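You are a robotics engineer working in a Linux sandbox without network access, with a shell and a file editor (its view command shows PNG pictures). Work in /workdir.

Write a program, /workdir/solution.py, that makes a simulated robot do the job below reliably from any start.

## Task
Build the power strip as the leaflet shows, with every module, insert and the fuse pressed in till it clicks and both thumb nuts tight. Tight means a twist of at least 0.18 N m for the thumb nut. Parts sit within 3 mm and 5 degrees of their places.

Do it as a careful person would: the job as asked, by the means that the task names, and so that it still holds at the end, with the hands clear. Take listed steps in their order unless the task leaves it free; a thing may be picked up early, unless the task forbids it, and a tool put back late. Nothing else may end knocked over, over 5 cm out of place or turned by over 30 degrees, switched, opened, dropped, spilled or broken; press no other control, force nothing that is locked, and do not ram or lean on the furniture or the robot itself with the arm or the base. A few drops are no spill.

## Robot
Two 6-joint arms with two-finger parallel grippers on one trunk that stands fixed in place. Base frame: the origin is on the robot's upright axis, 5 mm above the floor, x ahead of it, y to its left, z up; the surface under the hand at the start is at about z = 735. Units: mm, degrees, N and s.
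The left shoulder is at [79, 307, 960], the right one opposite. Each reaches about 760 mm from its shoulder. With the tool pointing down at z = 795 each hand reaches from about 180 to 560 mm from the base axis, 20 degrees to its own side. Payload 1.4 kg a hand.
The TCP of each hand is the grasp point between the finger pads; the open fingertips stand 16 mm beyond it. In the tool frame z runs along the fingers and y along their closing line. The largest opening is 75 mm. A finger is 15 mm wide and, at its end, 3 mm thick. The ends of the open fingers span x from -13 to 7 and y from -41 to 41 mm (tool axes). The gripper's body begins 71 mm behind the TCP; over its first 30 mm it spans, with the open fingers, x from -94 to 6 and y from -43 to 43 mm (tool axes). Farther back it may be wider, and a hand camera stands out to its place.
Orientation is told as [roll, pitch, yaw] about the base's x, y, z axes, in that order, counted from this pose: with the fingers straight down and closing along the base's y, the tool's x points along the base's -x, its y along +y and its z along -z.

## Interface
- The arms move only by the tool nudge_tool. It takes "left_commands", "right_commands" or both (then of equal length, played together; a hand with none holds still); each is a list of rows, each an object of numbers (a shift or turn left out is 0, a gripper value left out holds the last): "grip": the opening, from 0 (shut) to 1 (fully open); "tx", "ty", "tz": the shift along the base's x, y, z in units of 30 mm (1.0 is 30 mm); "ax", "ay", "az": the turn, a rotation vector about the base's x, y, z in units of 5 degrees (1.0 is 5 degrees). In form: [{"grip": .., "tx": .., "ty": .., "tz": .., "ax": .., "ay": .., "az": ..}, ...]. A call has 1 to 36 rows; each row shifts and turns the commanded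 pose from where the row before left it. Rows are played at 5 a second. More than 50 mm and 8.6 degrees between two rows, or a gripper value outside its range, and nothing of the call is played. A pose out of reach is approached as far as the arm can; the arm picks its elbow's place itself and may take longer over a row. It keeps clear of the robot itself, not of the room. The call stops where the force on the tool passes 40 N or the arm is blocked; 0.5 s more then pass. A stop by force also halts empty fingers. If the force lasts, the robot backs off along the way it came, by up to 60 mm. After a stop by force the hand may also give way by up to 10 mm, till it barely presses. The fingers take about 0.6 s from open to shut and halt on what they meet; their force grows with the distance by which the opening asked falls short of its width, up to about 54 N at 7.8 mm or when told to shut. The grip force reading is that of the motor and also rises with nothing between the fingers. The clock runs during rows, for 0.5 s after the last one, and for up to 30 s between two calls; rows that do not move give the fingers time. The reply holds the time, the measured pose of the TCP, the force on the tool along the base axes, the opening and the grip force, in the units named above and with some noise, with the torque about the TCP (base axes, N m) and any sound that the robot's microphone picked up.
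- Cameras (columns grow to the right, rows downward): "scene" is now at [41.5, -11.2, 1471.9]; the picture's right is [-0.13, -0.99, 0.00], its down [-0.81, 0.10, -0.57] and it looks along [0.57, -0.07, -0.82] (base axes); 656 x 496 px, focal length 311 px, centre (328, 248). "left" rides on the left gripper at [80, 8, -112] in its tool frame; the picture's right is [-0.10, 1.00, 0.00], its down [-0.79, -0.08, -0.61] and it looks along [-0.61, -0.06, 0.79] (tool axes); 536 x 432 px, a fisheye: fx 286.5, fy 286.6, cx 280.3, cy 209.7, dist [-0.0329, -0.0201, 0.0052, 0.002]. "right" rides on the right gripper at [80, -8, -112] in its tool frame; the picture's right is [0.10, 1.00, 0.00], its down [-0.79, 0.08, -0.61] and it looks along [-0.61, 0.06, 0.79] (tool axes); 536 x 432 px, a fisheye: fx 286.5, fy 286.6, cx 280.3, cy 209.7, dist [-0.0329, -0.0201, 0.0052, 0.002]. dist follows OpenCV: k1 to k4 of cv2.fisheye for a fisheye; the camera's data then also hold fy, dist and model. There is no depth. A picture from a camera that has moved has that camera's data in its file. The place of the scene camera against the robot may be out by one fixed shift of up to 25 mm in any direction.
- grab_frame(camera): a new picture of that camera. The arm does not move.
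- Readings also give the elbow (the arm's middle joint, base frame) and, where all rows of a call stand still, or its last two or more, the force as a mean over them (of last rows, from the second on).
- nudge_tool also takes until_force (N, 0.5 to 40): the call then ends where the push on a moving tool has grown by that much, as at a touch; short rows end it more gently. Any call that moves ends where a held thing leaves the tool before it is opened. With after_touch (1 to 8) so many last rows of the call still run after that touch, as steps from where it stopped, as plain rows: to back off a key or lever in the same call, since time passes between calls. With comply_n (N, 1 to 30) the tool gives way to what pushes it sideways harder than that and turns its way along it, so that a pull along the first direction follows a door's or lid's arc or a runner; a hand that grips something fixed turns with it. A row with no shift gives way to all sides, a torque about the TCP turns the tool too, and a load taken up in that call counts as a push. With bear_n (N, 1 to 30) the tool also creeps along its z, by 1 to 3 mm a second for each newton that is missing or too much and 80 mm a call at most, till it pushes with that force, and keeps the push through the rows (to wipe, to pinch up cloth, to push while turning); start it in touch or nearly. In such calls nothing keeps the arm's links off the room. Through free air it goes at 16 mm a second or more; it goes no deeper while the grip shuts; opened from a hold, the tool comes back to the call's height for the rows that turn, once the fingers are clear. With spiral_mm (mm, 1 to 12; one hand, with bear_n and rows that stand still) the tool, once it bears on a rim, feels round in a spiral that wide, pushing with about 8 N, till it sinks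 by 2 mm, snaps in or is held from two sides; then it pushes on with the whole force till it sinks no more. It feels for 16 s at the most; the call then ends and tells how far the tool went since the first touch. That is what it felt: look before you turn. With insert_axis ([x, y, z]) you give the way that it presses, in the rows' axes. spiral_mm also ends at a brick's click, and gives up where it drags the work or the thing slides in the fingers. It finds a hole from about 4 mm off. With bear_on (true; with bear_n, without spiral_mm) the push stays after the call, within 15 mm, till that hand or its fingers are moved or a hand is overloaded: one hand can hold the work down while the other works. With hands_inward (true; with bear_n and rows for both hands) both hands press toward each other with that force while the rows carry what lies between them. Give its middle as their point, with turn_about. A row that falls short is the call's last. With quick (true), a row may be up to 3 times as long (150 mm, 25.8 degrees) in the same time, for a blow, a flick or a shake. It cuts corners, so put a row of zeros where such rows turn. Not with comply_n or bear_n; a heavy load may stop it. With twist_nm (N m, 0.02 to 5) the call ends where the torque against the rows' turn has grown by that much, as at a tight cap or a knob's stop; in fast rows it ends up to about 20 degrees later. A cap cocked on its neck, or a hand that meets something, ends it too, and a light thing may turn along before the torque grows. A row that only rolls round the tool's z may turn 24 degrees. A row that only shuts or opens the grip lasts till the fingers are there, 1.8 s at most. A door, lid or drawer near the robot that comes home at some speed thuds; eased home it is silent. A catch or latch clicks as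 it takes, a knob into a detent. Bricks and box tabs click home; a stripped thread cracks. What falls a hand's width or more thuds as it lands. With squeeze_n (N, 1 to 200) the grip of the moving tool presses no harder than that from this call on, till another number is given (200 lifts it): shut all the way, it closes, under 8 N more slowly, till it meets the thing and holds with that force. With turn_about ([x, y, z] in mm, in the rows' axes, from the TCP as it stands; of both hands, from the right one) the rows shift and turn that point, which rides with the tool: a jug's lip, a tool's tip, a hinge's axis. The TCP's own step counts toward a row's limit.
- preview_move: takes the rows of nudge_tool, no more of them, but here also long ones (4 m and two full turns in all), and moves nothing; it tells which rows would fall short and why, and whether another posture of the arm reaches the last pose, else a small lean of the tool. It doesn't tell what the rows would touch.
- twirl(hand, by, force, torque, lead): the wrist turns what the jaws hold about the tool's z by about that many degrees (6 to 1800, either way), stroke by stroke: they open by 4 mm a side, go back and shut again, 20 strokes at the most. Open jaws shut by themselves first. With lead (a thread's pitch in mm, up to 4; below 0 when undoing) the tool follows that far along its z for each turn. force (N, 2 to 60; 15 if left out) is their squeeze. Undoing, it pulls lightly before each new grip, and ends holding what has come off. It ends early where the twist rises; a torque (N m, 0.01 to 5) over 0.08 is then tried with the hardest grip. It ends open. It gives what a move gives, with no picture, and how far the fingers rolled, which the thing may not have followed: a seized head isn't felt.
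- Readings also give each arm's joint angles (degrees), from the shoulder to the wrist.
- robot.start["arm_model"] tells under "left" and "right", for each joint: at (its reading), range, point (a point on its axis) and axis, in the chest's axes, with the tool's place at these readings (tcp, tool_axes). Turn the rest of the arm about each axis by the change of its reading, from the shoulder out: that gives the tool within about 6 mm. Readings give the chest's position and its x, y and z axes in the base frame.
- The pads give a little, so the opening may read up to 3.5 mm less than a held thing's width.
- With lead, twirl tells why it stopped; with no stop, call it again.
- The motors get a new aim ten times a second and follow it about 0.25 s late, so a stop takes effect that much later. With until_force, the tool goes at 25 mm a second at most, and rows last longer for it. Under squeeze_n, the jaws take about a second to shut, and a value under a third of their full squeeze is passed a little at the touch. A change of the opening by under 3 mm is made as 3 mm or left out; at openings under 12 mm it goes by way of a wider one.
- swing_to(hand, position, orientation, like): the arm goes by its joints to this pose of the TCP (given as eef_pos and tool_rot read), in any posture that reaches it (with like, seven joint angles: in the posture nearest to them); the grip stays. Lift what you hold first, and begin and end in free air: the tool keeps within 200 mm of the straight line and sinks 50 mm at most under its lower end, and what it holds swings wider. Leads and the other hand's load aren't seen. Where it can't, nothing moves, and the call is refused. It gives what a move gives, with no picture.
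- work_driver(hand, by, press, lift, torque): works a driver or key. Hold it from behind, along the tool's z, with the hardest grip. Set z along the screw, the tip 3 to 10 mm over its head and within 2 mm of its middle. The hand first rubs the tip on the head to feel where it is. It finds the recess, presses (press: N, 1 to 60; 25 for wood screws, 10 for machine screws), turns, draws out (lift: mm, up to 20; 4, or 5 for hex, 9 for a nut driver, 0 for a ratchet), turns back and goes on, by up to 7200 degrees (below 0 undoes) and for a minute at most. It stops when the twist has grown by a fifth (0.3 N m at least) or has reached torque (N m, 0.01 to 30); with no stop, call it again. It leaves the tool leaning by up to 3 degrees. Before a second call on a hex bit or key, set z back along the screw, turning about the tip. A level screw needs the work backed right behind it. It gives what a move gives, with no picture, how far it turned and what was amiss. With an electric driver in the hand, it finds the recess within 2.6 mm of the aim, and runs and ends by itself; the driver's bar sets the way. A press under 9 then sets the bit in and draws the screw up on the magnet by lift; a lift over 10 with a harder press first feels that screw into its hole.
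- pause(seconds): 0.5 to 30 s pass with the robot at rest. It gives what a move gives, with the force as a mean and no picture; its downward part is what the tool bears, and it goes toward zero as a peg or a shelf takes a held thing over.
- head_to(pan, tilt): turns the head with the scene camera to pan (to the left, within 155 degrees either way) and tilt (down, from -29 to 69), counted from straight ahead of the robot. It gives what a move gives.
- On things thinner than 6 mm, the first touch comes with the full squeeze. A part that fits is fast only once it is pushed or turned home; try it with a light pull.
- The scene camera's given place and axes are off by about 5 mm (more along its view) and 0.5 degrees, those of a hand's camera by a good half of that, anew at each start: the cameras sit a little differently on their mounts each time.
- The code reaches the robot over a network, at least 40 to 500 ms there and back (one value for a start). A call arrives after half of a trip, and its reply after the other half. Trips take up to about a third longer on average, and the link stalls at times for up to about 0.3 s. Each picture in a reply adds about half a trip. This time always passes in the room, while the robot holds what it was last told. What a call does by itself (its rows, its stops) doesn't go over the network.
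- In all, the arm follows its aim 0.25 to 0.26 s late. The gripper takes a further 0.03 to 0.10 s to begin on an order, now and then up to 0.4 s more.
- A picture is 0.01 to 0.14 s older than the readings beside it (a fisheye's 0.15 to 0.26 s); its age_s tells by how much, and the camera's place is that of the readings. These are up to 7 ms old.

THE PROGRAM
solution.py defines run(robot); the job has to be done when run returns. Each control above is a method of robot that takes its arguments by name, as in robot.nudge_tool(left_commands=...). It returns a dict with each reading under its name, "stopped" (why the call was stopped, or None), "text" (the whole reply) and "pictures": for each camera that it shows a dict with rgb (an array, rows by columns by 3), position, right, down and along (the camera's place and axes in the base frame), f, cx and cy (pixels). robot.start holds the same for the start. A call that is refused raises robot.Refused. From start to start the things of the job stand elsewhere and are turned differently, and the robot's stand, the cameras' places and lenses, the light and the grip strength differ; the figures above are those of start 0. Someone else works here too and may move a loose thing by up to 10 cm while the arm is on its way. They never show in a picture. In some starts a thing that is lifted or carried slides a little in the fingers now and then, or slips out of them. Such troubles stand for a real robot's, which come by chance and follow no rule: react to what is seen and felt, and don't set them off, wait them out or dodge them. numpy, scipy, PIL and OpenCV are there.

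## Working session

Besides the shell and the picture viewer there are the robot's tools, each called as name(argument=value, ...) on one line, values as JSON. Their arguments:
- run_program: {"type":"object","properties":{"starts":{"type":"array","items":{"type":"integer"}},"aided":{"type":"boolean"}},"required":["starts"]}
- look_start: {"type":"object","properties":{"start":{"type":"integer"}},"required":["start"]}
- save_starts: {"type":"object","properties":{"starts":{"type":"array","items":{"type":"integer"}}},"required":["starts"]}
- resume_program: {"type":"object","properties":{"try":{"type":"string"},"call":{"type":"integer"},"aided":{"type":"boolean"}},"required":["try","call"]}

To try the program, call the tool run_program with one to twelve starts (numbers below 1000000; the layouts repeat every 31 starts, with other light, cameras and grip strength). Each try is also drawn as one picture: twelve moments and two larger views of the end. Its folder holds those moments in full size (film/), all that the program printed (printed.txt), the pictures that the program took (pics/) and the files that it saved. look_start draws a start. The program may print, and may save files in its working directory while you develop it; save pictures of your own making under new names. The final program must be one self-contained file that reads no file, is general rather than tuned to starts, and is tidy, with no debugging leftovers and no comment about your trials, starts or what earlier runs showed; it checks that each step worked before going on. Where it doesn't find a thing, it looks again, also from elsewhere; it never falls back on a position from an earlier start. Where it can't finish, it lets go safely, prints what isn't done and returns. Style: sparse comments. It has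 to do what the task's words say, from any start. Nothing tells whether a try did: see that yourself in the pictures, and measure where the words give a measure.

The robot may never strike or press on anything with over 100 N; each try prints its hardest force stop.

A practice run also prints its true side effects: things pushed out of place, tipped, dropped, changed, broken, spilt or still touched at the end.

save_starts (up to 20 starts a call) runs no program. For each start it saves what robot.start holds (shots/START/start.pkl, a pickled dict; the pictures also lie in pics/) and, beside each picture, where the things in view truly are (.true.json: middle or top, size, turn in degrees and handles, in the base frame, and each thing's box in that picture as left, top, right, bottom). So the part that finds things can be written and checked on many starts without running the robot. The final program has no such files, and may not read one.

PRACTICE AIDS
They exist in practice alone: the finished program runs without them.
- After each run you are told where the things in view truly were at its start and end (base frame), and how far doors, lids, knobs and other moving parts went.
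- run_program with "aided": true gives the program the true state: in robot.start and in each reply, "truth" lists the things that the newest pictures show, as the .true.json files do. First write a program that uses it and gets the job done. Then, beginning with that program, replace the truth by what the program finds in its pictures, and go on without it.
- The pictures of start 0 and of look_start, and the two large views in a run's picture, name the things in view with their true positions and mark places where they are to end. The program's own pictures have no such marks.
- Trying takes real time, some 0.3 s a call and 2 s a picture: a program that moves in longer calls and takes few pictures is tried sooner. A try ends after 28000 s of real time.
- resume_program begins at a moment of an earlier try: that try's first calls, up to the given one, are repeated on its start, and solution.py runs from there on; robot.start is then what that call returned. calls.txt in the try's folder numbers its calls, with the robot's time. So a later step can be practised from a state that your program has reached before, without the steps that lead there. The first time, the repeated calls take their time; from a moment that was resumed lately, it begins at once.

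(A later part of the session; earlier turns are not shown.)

```bash
cd /workdir && cat src/d_vision.py src/e_arm.py src/f_belief.py
```

```text
# ---------------------------------------------------------------- vision

OPPONENT = np.array([[0.33, 0.34, 0.33], [0.6, -0.6, 0.0], [0.3, 0.3, -0.6]], np.float32)


def sample(image, uv):
    flat = np.nan_to_num(uv.reshape(-1, 2), nan=-9).astype(np.float32)
    padded = np.resize(flat, (len(flat) // 1024 + 1, 1024, 2))
    out = cv2.remap(image, padded, None, cv2.INTER_LINEAR, borderMode=cv2.BORDER_REPLICATE)
    return out.reshape((-1,) + image.shape[2:])[:len(flat)].reshape(uv.shape[:-1] + image.shape[2:])


class View:
    """A picture with its lens, the camera's pose and the bodies known to stand in the way."""

    def __init__(self, picture, arm=None):
        self.rgb = np.asarray(picture["rgb"], np.float32)
        self.focal = np.array([picture["f"], picture.get("fy", picture["f"])])
        self.centre = np.array([picture["cx"], picture["cy"]]) - 0.5
        self.dist = picture.get("dist")
        self.arm, self.screens = arm, []
        self.pose = self.given = self.given_pose(picture)
        self.tones = cv2.GaussianBlur(self.rgb @ OPPONENT.T, (0, 0), 0.7)

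    @staticmethod
    def given_pose(picture):
        pose = shift(picture["position"])
        pose[:3, :3] = Rotation.from_matrix(np.c_[picture["right"], picture["down"], picture["along"]]).as_matrix()
        return pose

    @property
    def eye(self):
        return self.pose[:3, 3]

    def bend(self, theta):
        return 1 + np.polyval(np.r_[self.dist[::-1], 0], theta * theta)

    def project(self, points):
        p = apply(inv(self.pose), points)
        if self.dist is None:
            return p[..., :2] / np.maximum(p[..., 2:], 1) * self.focal + self.centre
        r = np.hypot(p[..., 0], p[..., 1]) + 1e-9
        theta = np.minimum(np.arctan2(r, p[..., 2]), 1.5)
        return p[..., :2] * (theta * self.bend(theta) / r)[..., None] * self.focal + self.centre

    def rays(self, uv):
        p = (np.asarray(uv, float) - self.centre) / self.focal
        r = norm(p, axis=-1, keepdims=True) + 1e-9
        theta = np.arctan(r)
        for _ in range(0 if self.dist is None else 6):
            theta = r / self.bend(theta)
        return np.concatenate([p / r * np.sin(theta), np.cos(theta)], -1) @ self.pose[:3, :3].T

    def on_plane(self, uv, z):
        rays = self.rays(uv)
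        return self.eye + rays * (z - self.eye[2]) / np.minimum(rays[..., 2:], -1e-3)

    def shows(self, uv, border=5):
        inside = ((uv > border) & (uv < np.array(self.rgb.shape[1::-1]) - 1 - border)).all(-1)
        if self.dist is not None:
            inside &= norm((uv - self.centre) / self.focal, axis=-1) < 0.99 - border / self.focal[0]
        return inside


class Outline:
    """The edges of a body that a view should show, with the step of colour expected across each."""

    def __init__(self, view, body, others=(), pitch=3.0):
        lo, hi = body.bounds()
        nearest = np.clip(apply(inv(body.pose), view.eye), lo, hi)
        distance = norm(apply(body.pose, nearest) - view.eye) + 15
        points, tangents = body.edges(view.eye, pitch * distance / view.focal[0])
        uv, across = self.lay(view, body.pose, points, tangents)
        keep = view.shows(uv)
        points, tangents, uv, across = points[keep], tangents[keep], uv[keep], across[keep]
        reach = norm(apply(body.pose, points) - view.eye, axis=1)
        steps = np.array([0, -0.4, 0.4, -2.0, 2.0, -5.0, 5.0])
        rays = view.rays(uv + steps[:, None, None] * across).reshape(-1, 3)
        depth, normal, paint, owner = (a.reshape((7, len(uv)) + a.shape[1:])
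                                       for a in cast([body, *others, *view.screens], view.eye, rays))
        depth = np.minimum(depth, 1e4)
        tone = PAINT_RGB[paint] * (0.8 + 0.2 * normal[..., 2:]) @ OPPONENT.T

        def differ(i, j):
            return (paint[i] != paint[j]) | ((normal[i] * normal[j]).sum(1) < 0.7)

        step, wide = tone[2] - tone[1], tone[4] - tone[3]
        strong = np.minimum(norm(wide, axis=1), norm(step, axis=1)) > 0.165 * (tone[1] + tone[2])[:, 0]
        shaded = (paint[1] == paint[2]) & (paint[1] != METAL) & (np.abs(normal[1, :, 2] - normal[2, :, 2]) > 0.7)
        cliff = np.abs(depth[1] - depth[2]) > 0.08 * reach
        keep = (depth[0] > reach - 0.6) & (differ(1, 2) | cliff) & ~((paint == FINGER) & (owner > 0)).any(0)
        keep &= norm(tone[3] - tone[1], axis=1) + norm(tone[4] - tone[2], axis=1) < 0.7 * norm(step, axis=1) + 8
        keep &= strong | ~(differ(1, 3) | differ(2, 4))
        self.points, self.tangents = points[keep], tangents[keep]
        self.expected = (unit(step) * (strong | shaded)[:, None])[keep]
        self.faintest = np.where(strong, 2.0, 1.0)[keep]
        self.weight = np.where(strong, 1.0, 0.45)[keep]
        self.paints = paint[1:3].T[keep]

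    @staticmethod
    def lay(view, pose, points, tangents):
        uv = view.project(apply(pose, points))
        along = unit(view.project(apply(pose, points + 0.2 * tangents)) - uv)
        return uv, along[..., ::-1] * [1, -1]

    def profile(self, view, uv, across, steps):
        """Edge strength (about 1 is the faintest that counts) at so many pixels beside each point."""
        spots = uv[:, None] + steps[:, None] * across[:, None]
        along, d = across[:, None, ::-1] * [1.2, -1.2], 0.7 * across[:, None]
        before, after = (sum(sample(view.tones, spots + k * along + s * d) for k in (-1, 0, 1)) / 3 for s in (-1, 1))
        strength = norm(after - before, axis=-1)
        agreement = ((after - before) * self.expected[:, None]).sum(-1)
        known = self.expected.any(1)[:, None]
        strength = np.where(known, np.clip(2 * agreement, 0, strength), strength)
        level = (after + before)[..., 0].mean(1, keepdims=True) / 2
        return strength / ((1.2 + 0.008 * level) * self.faintest[:, None])

    def match(self, view, pose, radius):
        """For each point: its place and normal in the picture, how far off the edge is, and how clear."""
        uv, across = self.lay(view, pose, self.points, self.tangents)
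        steps = np.arange(-radius - 0.5, radius + 0.51, 0.5)
        s = self.profile(view, uv, across, steps)
        a, b, c = s[:, :-2], s[:, 1:-1], s[:, 2:]
        merit = np.where((b >= a) & (b > c), b / (b + 3), 0) * np.exp(-0.6 * (steps[1:-1] / radius) ** 2)
        i, j = np.arange(len(uv)), merit.argmax(1)
        a, b, c = a[i, j], b[i, j], c[i, j]
        gap = steps[j + 1] + 0.25 * (a - c) / np.minimum(a - 2 * b + c, -1e-6)
        clear = np.where(merit[i, j] > 0, np.clip(b - 0.6, 0, 1.2) / 1.2, 0)
        return uv, across, np.where(clear > 0, gap, 0), clear


@dataclass
class Fit:
    pose: np.ndarray
    share: float        # part of the expected edges that was found
    count: float        # how many edge points were found
    info: np.ndarray    # inverse covariance of a step of the pose, from the picture alone
    surprise: float = 0.0
    good: bool = False


def stiffness(sigmas, axes=None):
    """Inverse covariance of a step, from deviations along and about the given axes."""
    B = np.kron(np.eye(2), np.eye(3) if axes is None else axes[:3, :3])
    return B @ np.diag(1 / np.square(np.asarray(sigmas, float))) @ B.T


def refine(view, body, prior, others=(), radii=(5, 3, 2), anchor=None):
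    """Moves a body until its edges lie on those of the picture; the prior ties it to the anchor pose."""
    pose, anchor = body.pose, body.pose if anchor is None else anchor
    fit = Fit(pose, 0.0, 0.0, np.zeros((6, 6)))
    for radius in radii:
        outline = Outline(view, body.at(pose), others)
        if len(outline.points) < 6:
            return Fit(pose, 0.0, 0.0, np.zeros((6, 6)))
        for _ in range(2):
            uv, across, gap, clear = outline.match(view, pose, radius)
            goal = uv + across * gap[:, None]
            for tolerance in (0.5 * radius, 0.3 * radius, 0.2 * radius):
                world = apply(pose, outline.points)
                here = view.project(world)
                miss = ((goal - here) * across).sum(1)
                pull = np.stack([((view.project(world + 0.1 * e) - here) * across).sum(1) * 10 for e in np.eye(3)], 1)
                J = np.c_[pull, np.radians(np.cross(world - pose[:3, 3], pull))]
                w = outline.weight * clear / (1 + (miss / tolerance) ** 2) ** 2
                info = J.T @ (J * w[:, None])
                pose = moved(pose, np.linalg.solve(info + prior, J.T @ (w * miss) + prior @ offset(pose, anchor)))
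        found = outline.weight * clear * (np.abs(miss) < 0.9)
        fit = Fit(pose, found.sum() / outline.weight.sum(), found.sum(), info)
    return fit


def sweep(view, body, span, others=(), heights=(0,), turns=(0,), grain=2.2):
    """Slides a body over a square of places, in steps of so many pixels; gives the best pose and its score."""
    outline = Outline(view, body, others, pitch=4.0)
    if len(outline.points) < 8:
        return body.pose, 0.0
    pick = np.linspace(0, len(outline.points) - 1, min(len(outline.points), 120)).astype(int)
    expected, weight, known = outline.expected[pick], outline.weight[pick], outline.expected[pick].any(1)
    middle = np.median(apply(body.pose, outline.points[pick]), axis=0)
    step = max(grain * norm(middle - view.eye) / view.focal[0], span / 14)
    line = np.arange(-int(span / step), int(span / step) + 1) * step
    shifts = np.array([(x, y, z) for x in line for y in line for z in heights], np.float32)
    reach = 0.8 * step * view.focal[0] / norm(middle - view.eye)
    best = body.pose, 0.0
    for a in turns:
        pose = moved(body.pose, np.array([0, 0, 0, 0, 0, a]), middle)
        _, across = outline.lay(view, pose, outline.points[pick], outline.tangents[pick])
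        uv = view.project(apply(pose, outline.points[pick]) + shifts[:, None])
        before, after = sample(view.tones, uv - reach * across), sample(view.tones, uv + reach * across)
        strength = norm(after - before, axis=-1)
        strength = np.where(known, np.clip(2 * ((after - before) * expected).sum(-1), 0, strength), strength)
        strength /= (3 + 0.012 * (after + before)[..., 0]) * outline.faintest[pick] ** 1.6
        score = (strength ** 2 / (1 + strength ** 2) * view.shows(uv, 3)) @ weight / weight.sum()
        if score.max() > best[1]:
            best = shift(shifts[score.argmax()]) @ pose, score.max()
    return best


# ---------------------------------------------------------------- arms

LINKS = [((0, 0, 0), 2), ((20, 0, 0), 1), ((0, 0, 264), 1), ((-60, 0, 245), 1), ((0, 0, 74), 0), ((0, 0, 0), 2)]
TCP = np.array([44, 0, 166.4])
LOWEST, HIGHEST = np.array([-125, -75, 22, -88, -87, -117]), np.array([125, 110, 174, 88, 87, 117])
SPRING = np.radians([80, 80, 80, 10, 10, 10])   # N m per degree between a joint and its aim
DRAG = np.array([0.2, 0.8, 0.5, 0.4, 0.4, 0.4])  # degrees by which friction keeps a joint behind its aim
DOWN = np.diag([-1.0, 1, -1, 1])
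OPEN = 75.0


def shoulder(side):
    return np.array([60.0, 300 * side, 960])


def frames(side, q):
    """The frames of the base, the six links and the tool."""
    chain = [shift(shoulder(side))]
    for (link, axis), a in zip(LINKS, q):
        chain.append(chain[-1] @ shift(link) @ turn(axis, a))
    return chain + [chain[-1] @ shift(TCP)]


def room_of(q):
    """By how many degrees joint angles keep off the joints' ends."""
    return np.minimum(q - LOWEST, HIGHEST - q).min(-1)


def inverse(side, T):
    """Joint angles for one tool pose or many, and their room."""
    R = T[..., :3, :3]
    w = T[..., :3, 3] - R @ TCP - shoulder(side)
    swing = np.arctan2(w[..., 1], w[..., 0])
    c, s = np.cos(swing)[..., None], np.sin(swing)[..., None]
    out, left = c * R[..., 0, :] + s * R[..., 1, :], c * R[..., 1, :] - s * R[..., 0, :]
    pitch = np.arctan2(out[..., 2], R[..., 2, 2]) % (2 * np.pi)
    r, z = np.hypot(w[..., 0], w[..., 1]) - 20 - 74 * np.sin(pitch), w[..., 2] - 74 * np.cos(pitch)
    upper, fore = 264, np.hypot(60, 245)
    cosine = (r * r + z * z - upper ** 2 - fore ** 2) / (2 * upper * fore)
    bend = np.arccos(np.clip(cosine, -1, 1))
    lift = np.arctan2(r, z) - np.arctan2(fore * np.sin(bend), upper + fore * np.cos(bend))
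    elbow = bend + np.arctan2(60, 245)
    q = np.degrees(np.stack([swing, lift, elbow, pitch - lift - elbow, np.arcsin(np.clip(-left[..., 2], -1, 1)),
                             np.arctan2(left[..., 0], left[..., 1])], -1))
    return q, room_of(q)


def strain(side, q, force, point):
    """How far the joints' aims have to lie beyond q to exert a force at a point given in the tool frame."""
    chain = frames(side, q)
    point = chain[-1][..., :3, :] @ np.r_[point, 1]
    torques = [(np.cross(point - frame[..., :3, 3], force) * frame[..., :3, axis]).sum(-1) / 1000
               for frame, (_, axis) in zip(chain[1:], LINKS)]
    return np.stack(torques, -1) / SPRING


def line(A, B, stride):
    """Poses from A (left out) to B, about so many millimetres apart."""
    step = offset(A, B)
    n = int(np.ceil(max(norm(step[:3]), 4 * norm(step[3:]), 1e-3) / stride))
    return [moved(A, step * (i + 1) / n) for i in range(n)]


class Arm:
    """Moves one arm in terms of its own readings, making up for the friction in its joints."""

    def __init__(self, robot, name):
        self.robot, self.name, self.side = robot, name, 1 if name == "left" else -1
        self.read(robot.start)
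        self.aim = self.q.copy()
        self.drag = np.array([-DRAG, DRAG])

    def read(self, reply):
        pose = shift(reply[self.name + "_eef_pos"])
        pose[:3, :3] = Rotation.from_euler("xyz", reply[self.name + "_tool_rot"], degrees=True).as_matrix()
        self.reply, self.pose = reply, pose @ DOWN
        self.q = inverse(self.side, self.pose)[0]
        self.gap = reply[self.name + "_finger_gap"]
        self.force = np.array(reply[self.name + "_force"])

    def play(self, aims, gap=None, rest=1, **options):
        """Sends the joints' aims, one to a row."""
        rows = []
        for aim in np.clip(np.reshape(aims, (-1, 6)), LOWEST, HIGHEST):
            for n in itertools.count(1):
                poses = [frames(self.side, q)[-1] for q in np.linspace(self.aim, aim, n + 1)]
                steps = np.array([offset(a, b) for a, b in zip(poses, poses[1:])])
                if norm(steps[:, :3], axis=1).max() < 48 and norm(steps[:, 3:], axis=1).max() < 8.4:
                    break
            rows += [dict(zip(("tx", "ty", "tz", "ax", "ay", "az"), map(float, step / [30, 30, 30, 5, 5, 5])))
                     for step in steps]
            self.aim = aim
        rows += [{} for _ in range(rest)]
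        if gap is not None:
            rows[0]["grip"] = float(np.clip(gap / OPEN, 0, 1))
        for first in range(0, len(rows), 36):
            self.read(self.robot.nudge_tool(**{self.name + "_commands": rows[first:first + 36]}, **options))
            if self.reply["stopped"]:
                break

    def lead(self, path):
        """Aims that run ahead of a path of joint angles by the drag of each joint."""
        aims, ahead, last = [], self.aim - self.q, self.q
        for q in path:
            ahead = np.where(q - last > 0.02, self.drag[1], np.where(q - last < -0.02, self.drag[0], ahead))
            last = np.where(np.abs(q - last) > 0.02, q, last)
            aims.append(last + ahead)
        return aims

    def follow(self, path, **options):
        before = self.q
        self.play(self.lead(path), **options)

    def swing(self, goal, **options):
        n = 2 + int(np.abs(goal - self.q).max() / 5)
        self.follow([self.q + (goal - self.q) * (1 - np.cos(np.pi * (i + 1) / n)) / 2 for i in range(n)], **options)


# ---------------------------------------------------------------- what is known, as one Kalman filter

# Likely size of the flaws (mm, degrees) in the frames of an arm's base and its six links.
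LINK_FLAWS = np.array([[12, 4, 5, .3, .6, .5], [.1, .1, .1, .02, .02, .1], [.1, .1, .3, .02, .2, .05], [.3, .1, .3, .02, .25, .05],
                       [.1, .1, .3, .02, 3.2, .05], [.1, .1, .2, 1.8, .02, .05], [.1, .1, .2, .02, .02, 1.4]])
MASSES = [(1.5, (0, 0, 130)), (1.0, (-50, 0, 120)), (0.45, (0, 0, 60)), (0.35, (0, 0, 20)), (0.7, (5, 0, 80))]
FLEX, FLEX_DOUBT = np.array([0, 0.05, 0.05, 0.75, 0.75, 0.5]), np.array([0, 0.08, 0.08, 0.35, 0.3, 0.3])  # degrees per N m
PLAY, PLAY_DOUBT = np.array([0.16, 0.04, 0.01, 0.03, 0.03, 0]), np.array([0.06, 0.03, 0.03, 0.04, 0.05, 0.1])
DRIFT = np.array([0.35, 0.35, 0.3, 0.08, 0.08, 0.08])


def carried(J, origin, point):
    """Turns the derivatives of a pose at its origin into those at a point that rides with it."""
    return np.r_[J[:3] + np.radians(np.cross(J[3:], point - origin, axis=0)), J[3:]]


@dataclass(eq=False)
class Part:
    kind: str
    local: np.ndarray       # pose on its carrier
    carrier: object = None  # an arm, another part, or None for the table
    slots: slice = None


class Belief:
    """Estimates the arms' flaws, the cameras' mounts, the table's height, the kit's scale and the parts' poses."""

    def __init__(self, start, arms):
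        self.x, self.P, self.parts = np.zeros(0), np.zeros((0, 0)), []
        self.slots = {"table": self.add([10], 738), "scale": self.add([0.05], 1), "scene": self.add([14] * 3 + [0.5] * 3)}
        self.mounts, self.postures = {}, {arm: arm.q for arm in arms}
        for arm in arms:
            self.mounts[arm] = inv(arm.pose) @ View.given_pose(start["pictures"][arm.name])
            self.slots[arm] = {"links": self.add(LINK_FLAWS.ravel()), "flex": self.add(FLEX_DOUBT, FLEX),
                               "play": self.add(PLAY_DOUBT, PLAY), "drift": self.add(DRIFT),
                               "mount": self.add([2.5] * 3 + [0.3] * 3)}

    def add(self, sigmas, values=0):
        first = len(self.x)
        self.x = np.r_[self.x, np.zeros(len(sigmas)) + values]
        self.P = block_diag(self.P, np.diag(np.square(sigmas)))
        return slice(first, len(self.x))

    @property
    def table(self):
        return self.x[self.slots["table"]][0]

    @property
    def scale(self):
        return self.x[self.slots["scale"]][0]

    def tool(self, arm, q=None):
        """The true pose of a tool, now or at other readings, and its derivatives by the state."""
        slots, J = self.slots[arm], np.zeros((6, len(self.x)))
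        slack = np.tanh((arm.q - arm.aim) / 0.15) * (q is None)
        q = arm.q if q is None else q
        chain = frames(arm.side, q)
        spots = [(m, apply(frame, spot)) for (m, spot), frame in zip(MASSES, chain[2:])]
        load = np.array([sum(m * (spot - frame[:3, 3]) for m, spot in spots[max(i - 1, 0):]) @ np.cross(frame[:3, axis], UP)
                         for i, (frame, (_, axis)) in enumerate(zip(chain[1:], LINKS))]) * 0.00981
        q = q + load * self.x[slots["flex"]] + slack * self.x[slots["play"]]
        flaws = [moved(np.eye(4), flaw) for flaw in self.x[slots["links"]].reshape(7, 6)]
        chain = [chain[0] @ flaws[0]]
        for (link, axis), a, flaw in zip(LINKS, q, flaws[1:]):
            chain.append(chain[-1] @ shift(link) @ turn(axis, a) @ flaw)
        pose = moved(chain[-1] @ shift(TCP), self.x[slots["drift"]])
        twists = [carried(np.kron(np.eye(2), frame[:3, :3]), frame[:3, 3], pose[:3, 3]) for frame in chain]
        joints = np.array([t[:, 3 + axis] for t, (_, axis) in zip(twists[1:], LINKS)]).T
        J[:, slots["links"]], J[:, slots["drift"]] = np.hstack(twists), np.eye(6)
        J[:, slots["flex"]], J[:, slots["play"]] = joints * load, joints * slack
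        return pose, J

    def joints(self, arm, goal):
        """The readings at which the tool truly has this pose, and their room to the joints' ends."""
        read = goal
        for _ in range(4):
            read = read @ inv(self.tool(arm, inverse(arm.side, read)[0])[0]) @ goal
        return inverse(arm.side, read)

    def camera(self, view):
        if view.arm is None:
            J = np.zeros((6, len(self.x)))
            J[:, self.slots["scene"]] = np.eye(6)
            return moved(view.given, self.x[self.slots["scene"]]), J
        (tool, J), slots = self.tool(view.arm), self.slots[view.arm]["mount"]
        pose = tool @ moved(self.mounts[view.arm], self.x[slots])
        J = carried(J, tool[:3, 3], pose[:3, 3])
        J[:, slots] = np.kron(np.eye(2), tool[:3, :3])
        return pose, J

    def base(self, carrier):
        """A carrier's pose, its derivatives, and along which axes places on it grow with the kit's scale."""
        if isinstance(carrier, Arm):
            return *self.tool(carrier), np.zeros(3)
        if carrier is not None:
            return *self.place(carrier), np.ones(3)
        J = np.zeros((6, len(self.x)))
        J[2, self.slots["table"]] = 1
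        return shift(0, 0, self.table), J, UP

    def place(self, part):
        base, J, grows = self.base(part.carrier)
        reach = part.local[:3, 3] * grows
        pose = base @ shift(reach * (self.scale - 1)) @ part.local
        J = carried(J, base[:3, 3], pose[:3, 3])
        J[:3, self.slots["scale"]] += (base[:3, :3] @ reach)[:, None]
        if part.slots:
            J[:, part.slots] = np.kron(np.eye(2), base[:3, :3])
        return pose, J

    def pose(self, part):
        return self.place(part)[0]

    def body(self, part):
        solids = finger_solids(part.carrier.gap) if part.kind == "fingers" else SHAPES[part.kind]
        return Body(solids, self.pose(part), 1.0 if part.kind in UNSCALED else self.scale)

    def bodies(self, *without):
        return [self.body(part) for part in self.parts if part not in without]

    def put(self, part, carrier, pose, sigmas):
        """Starts a part's estimate afresh at a pose in the room; the doubts are along the carrier's axes."""
        if part.slots is None:
            part.slots = self.add(sigmas)
        if part not in self.parts:
            self.parts.append(part)
        base, _, grows = self.base(carrier)
        part.carrier, part.local = carrier, inv(base) @ pose
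        part.local[:3, 3] /= 1 + grows * (self.scale - 1)
        self.P[part.slots], self.P[:, part.slots] = 0, 0
        self.loosen(part, sigmas)

    def loosen(self, part, sigmas):
        self.P[part.slots, part.slots] += np.diag(np.square(sigmas))

    def age(self, arm):
        """What the arm's model leaves unexplained changes as the arm moves on."""
        slots, kept = self.slots[arm]["drift"], np.exp(-np.sqrt(np.abs(arm.q - self.postures[arm]).max() / 60))
        self.x[slots] *= kept
        self.P[slots] *= kept
        self.P[:, slots] *= kept
        self.P[slots, slots] += np.diag(DRIFT ** 2 * (1 - kept ** 2))
        self.postures[arm] = arm.q

    def orient(self, view):
        """Brings a view's pose up to date and gives its derivatives."""
        view.pose, J = self.camera(view)
        view.screens = [self.body(Part("fingers", np.eye(4), view.arm))] if view.arm else []
        return J

    def expect(self, view, part):
        """A part's body and the derivatives of where it seems to be in a view."""
        Jc, (pose, J) = self.orient(view), self.place(part)
        H = J - carried(Jc, view.eye, pose[:3, 3])
        if part.kind == "fingers":
            view.screens = []
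        if part.kind not in UNSCALED:
            H[:3, self.slots["scale"]] -= (pose[:3, 3] - view.eye)[:, None] / self.scale
        return self.body(part), H

    def measure(self, view, part, least=0.7):
        """Fits a part where it is expected and, if enough of its edges are there, learns from the fit."""
        body, H = self.expect(view, part)
        S = H @ self.P @ H.T + np.diag([0.05] * 3 + [0.02] * 3) ** 2
        others = self.bodies(part)
        outline = Outline(view, body, others)
        if outline.weight.sum() < 8:
            return None
        middle = np.median(apply(body.pose, outline.points), axis=0)
        lever = carried(np.eye(6), body.pose[:3, 3], middle)
        doubt = np.sqrt(np.diag(lever @ S @ lever.T))
        blur = doubt[:3].max() * view.focal[0] / norm(middle - view.eye)
        start, radii = body.pose, (5, 3, 2) if blur > 1.2 else (3, 2)
        if blur > 2.5:
            heights, turns = (np.array([0, -1.5, 1.5])[:1 + 2 * (d > small)] * d for d, small in ((doubt[2], 4), (doubt[5], 1)))
            start = sweep(view, body, 3 * doubt[:3].max(), others, heights, turns)[0]
        trust = min(1.0, 30 / outline.weight.sum())
        fit = refine(view, body.at(start), np.linalg.inv(S) / trust, others, radii, body.pose)
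        step = offset(body.pose, fit.pose)
        fit.surprise = step @ np.linalg.solve(S, step)
        fit.good = fit.share >= least and fit.surprise < 40
        if fit.good:
            link, info = self.P @ H.T, fit.info * trust
            self.x += link @ np.linalg.solve(S, step)
            self.P -= link @ np.linalg.solve(np.eye(6) + info @ S, info) @ link.T
            self.P = (self.P + self.P.T) / 2
            for each in self.parts:
                each.local, self.x[each.slots] = moved(each.local, self.x[each.slots]), 0
        return fit
```

```bash
cd /workdir && cat src/g_find.py src/h_plan.py
```

```text
# ---------------------------------------------------------------- finding things

# Ranges of hue, saturation and brightness, with the table as white of brightness 1.
ANY_HUE = (-999, 999)
DARK = (ANY_HUE, (-1, 0.4), (-1, 0.56))
LOOKS = {
    "channel": DARK, "fuse module": DARK, "nut": DARK, "charger": (ANY_HUE, (-1, 0.3), (0.36, 0.76)),
    "white module": (ANY_HUE, (-1, 0.2), (1.09, 9)), "red module": ((-35, 20), (0.45, 2), (0.25, 9)),
    "data module": ((10, 75), (0.12, 0.55), (0.5, 9)), "end block": ((85, 180), (0.22, 2), (0.15, 9)),
    "blue insert": ((190, 250), (0.38, 2), (0.3, 9)), "yellow insert": ((30, 70), (0.55, 2), (0.45, 9)),
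    "fuse": ((0, 40), (0.5, 2), (0.5, 9)),
}
CELL = 2.5
GRID = np.stack(np.meshgrid(np.arange(120, 900, CELL), np.arange(-750, 750, CELL), 0, indexing="ij"), -1)[:, :, 0]


def blur(image, sigma):
    return cv2.GaussianBlur(np.asarray(image, np.float32), (0, 0), sigma)


class Search:
    """Looks in one view for things that are not yet known."""

    def __init__(self, belief, view):
        self.belief, self.view = belief, view
        belief.orient(view)
        self.pixels = np.stack(np.meshgrid(*(np.arange(n) for n in view.rgb.shape[1::-1])), -1)
        spots, grey = view.on_plane(self.pixels, belief.table), view.tones[..., 0]
        usable = view.shows(self.pixels, 2) & ~self.covered(view.screens, 9)
        near = usable & (norm(spots[..., :2] - [430, 0], axis=-1) < (700 if view.arm else 260))
        near = near if near.any() else usable
        low, high = np.percentile(grey[near], (50, 80))
        tint = blur(view.rgb, 0.7) / np.median(view.rgb[near & (grey >= low) & (grey <= high)], axis=0)
        self.rough = blur(np.hypot(*np.gradient(np.log(grey + 10))), 0.8)
        calm = self.rough < 2 * np.percentile(self.rough[near], 30)
        plain = (usable & calm & (np.ptp(tint, axis=-1) < 0.12) & (np.abs(tint[..., 1] - 0.95) < 0.33))[..., None]
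        spread = 30 if view.arm else 12
        self.tint = tint * (blur(plain, spread)[..., None] + 0.01) / (blur(tint * plain, spread) + 0.01)
        self.hsv = cv2.cvtColor(self.tint.astype(np.float32), cv2.COLOR_RGB2HSV)
        self.usable, self.plain = usable, plain[..., 0]

    def covered(self, bodies, swell=3):
        """The pixels that show these bodies."""
        coarse = self.pixels[::2, ::2] + 0.5
        owner = cast(bodies, self.view.eye, self.view.rays(coarse).reshape(-1, 3))[3].reshape(coarse.shape[:2])
        mask = cv2.resize((owner >= 0).astype(np.uint8), self.pixels.shape[1::-1], interpolation=cv2.INTER_NEAREST)
        return cv2.dilate(mask, np.ones((swell, swell), np.uint8)) > 0

    def flat(self, image, height):
        """An image laid onto the grid, so high above the table."""
        uv = self.view.project(GRID + (self.belief.table + height) * UP)
        return sample(np.asarray(image, np.float32), uv) * self.view.shows(uv, 1)

    def likeness(self, kind):
        """For each pixel, from 0 to 1, how well it suits a kind of part."""
        if kind == "cover":
            return np.clip(self.rough / np.median(self.rough[self.plain]) / 3 - 0.5, 0, 1) * (self.hsv[..., 1] < 0.2)
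        low, high = np.array(LOOKS[kind], np.float32).T
        hsv = self.hsv.copy()
        hsv[..., 0] = (hsv[..., 0] + 60) % 360 - 60
        return np.clip(np.minimum(hsv - low, high - hsv) / [10, 0.08, 0.06] + 0.5, 0, 1).prod(-1)

    def leads(self, kind, most=5):
        """Likely places (x, y, yaw, score) for a kind of part, the best first."""
        self.belief.orient(self.view)
        length, width, height = extent(kind) * self.belief.scale
        long = length > 100
        image = self.flat(self.likeness(kind) * self.usable * ~self.covered(self.belief.bodies()), min(height, width) / 2 - 12 * long)
        if long:
            u, v = np.mgrid[-90:91, -90:91] * CELL
            yaws, responses = np.arange(0, 180, 3), []
            for c, s in zip(np.cos(np.radians(yaws)), np.sin(np.radians(yaws))):
                outside = np.maximum(np.abs(c * u + s * v) - length / 2, np.abs(c * v - s * u) - width / 2 - 3)
                core, ring = (outside < 0) & (outside > -20), (outside > 4) & (outside < 16)
                responses.append(cv2.filter2D(image, -1, core / core.sum() - ring / ring.sum()))
            response, yaw = np.max(responses, 0), yaws[np.argmax(responses, 0)]
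        else:
            radius = (length * width * height) ** (1 / 3) / 2 / CELL
            response = blur(image, 0.7 * radius) - blur(image, 1.4 * radius)
            yaw = 0 * response
        peaks = (response == ndimage.maximum_filter(response, int(width / CELL) + 4)) & (response > 0.07)
        found = np.c_[GRID[peaks][:, :2], yaw[peaks], response[peaks]]
        return found[np.argsort(-found[:, 3])[:most]]

    def best_fit(self, kind, poses, span, variants=(np.eye(4),)):
        """Tries a part at all these poses, each slid by up to span; gives the fit that explains most edges."""
        view, others = self.view, self.belief.bodies()
        body = Body(SHAPES[kind], None, 1.0 if kind in UNSCALED else self.belief.scale)
        prior = stiffness([8, 8, 0.5, 0.3, 0.3, 15] if view.arm else [15, 15, 4, 0.2, 0.2, 5])
        swept = sorted((sweep(view, body.at(pose), span, others) for pose in poses), key=lambda found: -found[1])

        def best(starts, radii):
            fits = [refine(view, body.at(pose), prior, others, radii) for pose in starts]
            return max(fits, key=lambda fit: fit.count * (1.7 - 0.7 / max(fit.share, 0.42)))

        pose = best([pose for pose, _ in swept[:4]], (5, 3, 2)).pose
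        middle = shift(apply(pose, np.mean(body.bounds(), axis=0)))
        return best([middle @ variant @ inv(middle) @ pose for variant in variants], (4, 2))

    def identify(self, kind, lead, ways):
        """The pose of a part that lies near a lead in one of these ways, if it is there."""
        long = extent(kind)[0] > 100
        poses = []
        for rest in ways:
            upright = abs(rest[2, 2]) > 0.9
            yaws = (-2, 0, 2) if long else (0,) if kind in ROUND and upright else range(0, 360 if kind == "fuse" else 180, 12)
            poses += [shift(*lead[:2], self.belief.table) @ turn(2, lead[2] + yaw) @ rest for yaw in yaws]
        fit = self.best_fit(kind, poses, 22 if long else 5 + extent(kind)[1] / 4, turn(2, range(0, 360, 180 if long else 90)))
        fit.colour = self.colouring(kind, fit.pose)
        return fit

    def colouring(self, kind, pose):
        """How much more a part's colour shows inside its outline than just around it."""
        body = Body(SHAPES[kind][:1 if kind == "fuse" else None], pose, self.belief.scale)
        free, like = self.usable & ~self.covered(self.belief.bodies()), self.likeness(kind)
        inside = self.covered([body], 1)
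        away = ndimage.distance_transform_edt(~inside)
        inner, outer = like[inside & free], like[(away > 2) & (away < 7) & free]
        return inner.sum() / (len(inner) + 1) - outer.sum() / (len(outer) + 1)

    def leaflet(self, channel):
        """The pose of the leaflet, which stands somewhere behind the channel."""
        yaw = wrap(bearing(channel[:3, 0]) + 90, 180) - 90
        poses = [shift(channel[:3, 3]) @ turn(2, yaw) @ shift(x, y, 0) @ turn(2, skew) @ turn(0, LEAFLET_LEAN)
                 for x in (-120, 0, 120) for y in (100, 220) for skew in range(-20, 21, 4)]
        return self.best_fit("leaflet", poses, 65)


# ---------------------------------------------------------------- planning of grasps and regrasps

HOVER = 45.0        # height from which a hand looks and comes straight down
SPARE = 16.0        # by how much the open fingers are wider than what they take
BITE = 4.5          # how far the fingertips reach past the point that they hold
MOST_FORCE = 32.0
GRIP_HEIGHT = {"end block": 22, "blue insert": 21, "yellow insert": 21, "fuse": 26.5, "nut": 9.5, "cover": 10}


def grasps(kind, scale):
    """Tool poses in the part's frame, with the width between the fingers and a cost for holding it badly."""
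    size, height = extent(kind) * scale, GRIP_HEIGHT.get(kind, 26) * scale
    axes = [(np.eye(4), size[1], 0), (turn(2, 90), size[0], 0.5), (turn(0, 90), size[2], 2)]
    holds = [((0, 0, height), (0, 0, 16 - BITE), 0), ((0, 0, height), (3, 0, 16 - BITE), 0.5)]
    if kind == "cover":
        holds = [((x, 0, height), holds[0][1], abs(x) / 25) for x in (0, -25, 25, -50, 50, -75, 75)]
    elif size[1] > 30:
        holds.append(((0, 0, height - 4), (0, 0, 22), 2))
    found = [(shift(spot) @ frame @ turn(2, flip) @ turn(1, tilt) @ DOWN @ shift(-np.array(pad)), width, cost + extra)
             for frame, width, cost in axes[:1 if kind in (*ROUND, "cover") else 3] for spot, pad, extra in holds
             for flip in (0, 180) for tilt in range(-180, 180, 6)]
    return [np.array(column) for column in zip(*found)]


def hand_points():
    """Points on the hand's skin for shut fingers; for each, which way it moves as they open."""
    points = []
    for z in (16, 13, 9, 5, 0, -5, -11, -18, -26, -34, -42, -50, -63):
        back, thick = np.interp(z, (-50, -33, 16), (-94, -54, -6)), np.interp(z, (-50, -9, 16), (30, 7, 2.5))
        for side in (-1, 1):
            points += [(x, side * (thick + SPARE / 2), z, side) for x in np.linspace(back, 7, 3 + int((7 - back) / 25))]
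            points += [(x, side * y, z, side) for x in (back, 7) for y in (0, thick / 2 + SPARE / 4)]
    points += [(x, y, -63, 0) for x in (-94, -60, -26, 7) for y in (-40, -13, 13, 40)]
    points += [(x, y, z, 0) for x, z in ((86, -106), (99, -120), (86, -134), (45, -118)) for y in (-20, 20)]
    points += [(-44 + r * np.cos(a), r * np.sin(a), z, 0) for r, z in ((45, -90), (32, -125), (50, -166), (45, -210))
               for a in np.arange(8) * np.pi / 4]
    return np.array(points)


HAND = hand_points()


class Relief:
    """The heights of all that stands on the table, swollen by several margins."""
    CORNER, CELLS, CELL, MARGINS = np.array([-100, -900]), (550, 900), 2.0, (1, 4, 8, 14)

    def __init__(self, table, lumps):
        """Each lump is a set of points whose hull reaches down to the table."""
        self.table, heights = table, np.full(self.CELLS, table - 99, np.float32)
        beam = np.array([(x, y, 890) for x in (-100, 146) for y in (-900, 900)])
        bases = [shoulder(side) + 60 * turn(2, np.arange(0, 360, 30))[:, :3, 0] + 90 * UP for side in (-1, 1)]
        for lump in sorted([beam, *bases, *lumps], key=lambda points: points[:, 2].max()):
            hull = cv2.convexHull(((lump[:, :2] - self.CORNER) / self.CELL * 16)[:, ::-1].astype(np.int32))
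            cv2.fillConvexPoly(heights, hull, float(lump[:, 2].max()), shift=4)
        discs = [cv2.getStructuringElement(cv2.MORPH_ELLIPSE, (int(m / self.CELL) * 2 + 1,) * 2) for m in self.MARGINS]
        self.maps = np.stack([cv2.dilate(heights, disc) + m for disc, m in zip(discs, self.MARGINS)], -1)
        self.room = cv2.distanceTransform((heights < table).astype(np.uint8), cv2.DIST_L2, 5) * self.CELL

    def cell(self, points):
        index = np.clip(np.round((points[..., :2] - self.CORNER) / self.CELL).astype(int), 0, np.array(self.CELLS) - 1)
        return index[..., 0], index[..., 1]

    def crowding(self, tools, widths):
        """A cost for how near the hand comes to things at each tool pose; infinite where it would touch."""
        points = HAND[:, :3] @ tools[:, :3, :3].transpose(0, 2, 1) + tools[:, None, :3, 3]
        points += (np.reshape(widths, (-1, 1)) / 2 * HAND[:, 3])[..., None] * tools[:, None, :3, 1]
        broken, tip = (points[..., 2:] < self.maps[self.cell(points)]).sum(-1), HAND[:, 2] > -30
        over = points[..., 2] - self.table
        cost = np.array([0, 0.05, 0.3, 1.2, np.inf])[broken[:, tip].max(1)]
        cost += np.array([0, 0.7, 3, np.inf, np.inf])[broken[:, ~tip].max(1)]
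        return cost + pinch(over[:, tip].min(1), 1.2, 3) / 3 + pinch(over[:, ~tip].min(1), 5, 15)


def pinch(room, least, ample):
    """A cost that grows as some room shrinks from ample to the least that will do."""
    return np.where(room < least, np.inf, 3 * np.clip((ample - room) / (ample - least), 0, 1) ** 2)


@dataclass
class Move:
    arm: Arm
    grasp: np.ndarray    # the tool's pose in the part's frame
    width: float
    target: np.ndarray   # where the part goes
    final: bool
    cost: float


class Planner:
    def __init__(self, belief, arms, relief):
        self.belief, self.arms, self.relief = belief, arms, relief

    def readings(self, arm, tools):
        """Roughly the joint readings for many true tool poses."""
        flaws = self.belief.x[self.belief.slots[arm]["links"]].reshape(7, 6)
        zeros = [flaw[3 + axis] for flaw, (_, axis) in zip(flaws[1:], LINKS)]
        return inverse(arm.side, shift(-flaws[0, :3]) @ tools)[0] - zeros, np.array(zeros)

    def effort(self, arm, tools, widths, force=0.0):
        """A cost for working at each tool pose, coming from above and pressing down; infinite where it can't be."""
        (q, zeros), above = self.readings(arm, tools), self.readings(arm, raised(tools, HOVER))[0]
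        lean = np.degrees(np.arccos(np.clip(-tools[:, 2, 2], -1, 1)))
        cost = (lean / 45) ** 2 + (q[:, 4] / 70) ** 2 + (q[:, 5] / 200) ** 2 + pinch(q[:, 2], 0, 70)
        cost += pinch(room_of(q), 2.5, 12) + pinch(np.minimum(room_of(q + zeros), room_of(above)), -1, 4) / 3
        if force:
            cost += pinch(room_of(q + strain(arm.side, q.T, -force * UP, 12 * UP)), -1, 4)
        for batch in np.array_split(np.flatnonzero(cost < np.inf), 1 + len(cost) // 2000):
            cost[batch] += self.relief.crowding(tools[batch], np.broadcast_to(widths, len(cost))[batch])
        return cost

    def chart(self, poses, holds, widths, force=0.0):
        """The effort for each pose of a part, each arm and each grasp."""
        costs = np.full((len(poses), len(self.arms), len(holds)), np.inf, np.float32)
        ups = np.array(poses)[:, 2, :3]
        i, j = np.nonzero((np.abs(ups @ holds[:, :3, 1].T) < 0.12) & (ups @ holds[:, :3, 2].T < -0.42))
        for k, arm in enumerate(self.arms):
            costs[i, k, j] = self.effort(arm, np.array(poses)[i] @ holds[j], widths[j], force)
        return costs

    def first_move(self, part, goal, force, spots, banned=()):
        """The first of the moves that best take a part to its goal, by way of free spots if need be."""
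        kind, scale, pose = part.kind, self.belief.scale, self.belief.pose(part)
        holds, widths, flaws = grasps(kind, scale)
        spins = twins(kind) if kind in ROUND else np.eye(4)[None]
        picks, targets = self.chart(pose @ spins, holds, widths), goal @ twins(kind)
        for arm, tool in banned:
            alike = np.einsum("ijab,ab->ij", (pose @ spins[:, None] @ holds)[..., :3, :3], tool[:3, :3]) > 2.985
            picks[:, self.arms.index(arm)][alike] += 8
        places = self.chart(targets, holds, widths, force)
        to_go = np.zeros(len(targets))
        toll = flaws + 5
        if (picks.min(0) + places.min(0) + toll).min() > 11:
            lying = rests(kind, scale)
            lean = angle(pose[2, :3], UP)
            ways = [rest for rest in lying if lean > 135 or min(angle(rest[2, :3], up) for up in (UP, pose[2, :3])) < 20]
            yaws = turn(2, np.arange(0, 360, 15))
            stages = np.array([shift(*spot, self.belief.table) @ yaws @ rest for rest in ways for spot in spots]).reshape(-1, 4, 4)
            staged = self.chart(stages, holds, widths)
            risk = pinch(self.relief.room[self.relief.cell(stages[:, :3, 3])], 0, 70) + (kind == "fuse") * stages[:, 2, 2] * 4
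            targets, places = np.r_[targets, stages], np.r_[places, staged]
            to_go = np.r_[to_go, np.full(len(stages), np.inf)]
            for _ in range(4):
                left = (staged + toll + (places + to_go[:, None, None]).min(0)).min((1, 2)).reshape(-1, len(yaws))
                free = (kind in ROUND) & (np.abs(stages[::len(yaws), 2, 2:3]) > 0.9)
                to_go[len(to_go) - len(stages):] = np.where(free, left.min(1, keepdims=True), left).ravel() + risk
        onward = places + to_go[:, None, None]
        total = picks + toll + onward.min(0)
        spin, arm, hold = np.unravel_index(total.argmin(), total.shape)
        target = onward[:, arm, hold].argmin()
        if total.min() < np.inf:
            return Move(self.arms[arm], spins[spin] @ holds[hold], widths[hold], targets[target] @ inv(spins[spin]),
                        to_go[target] == 0, total.min())
```

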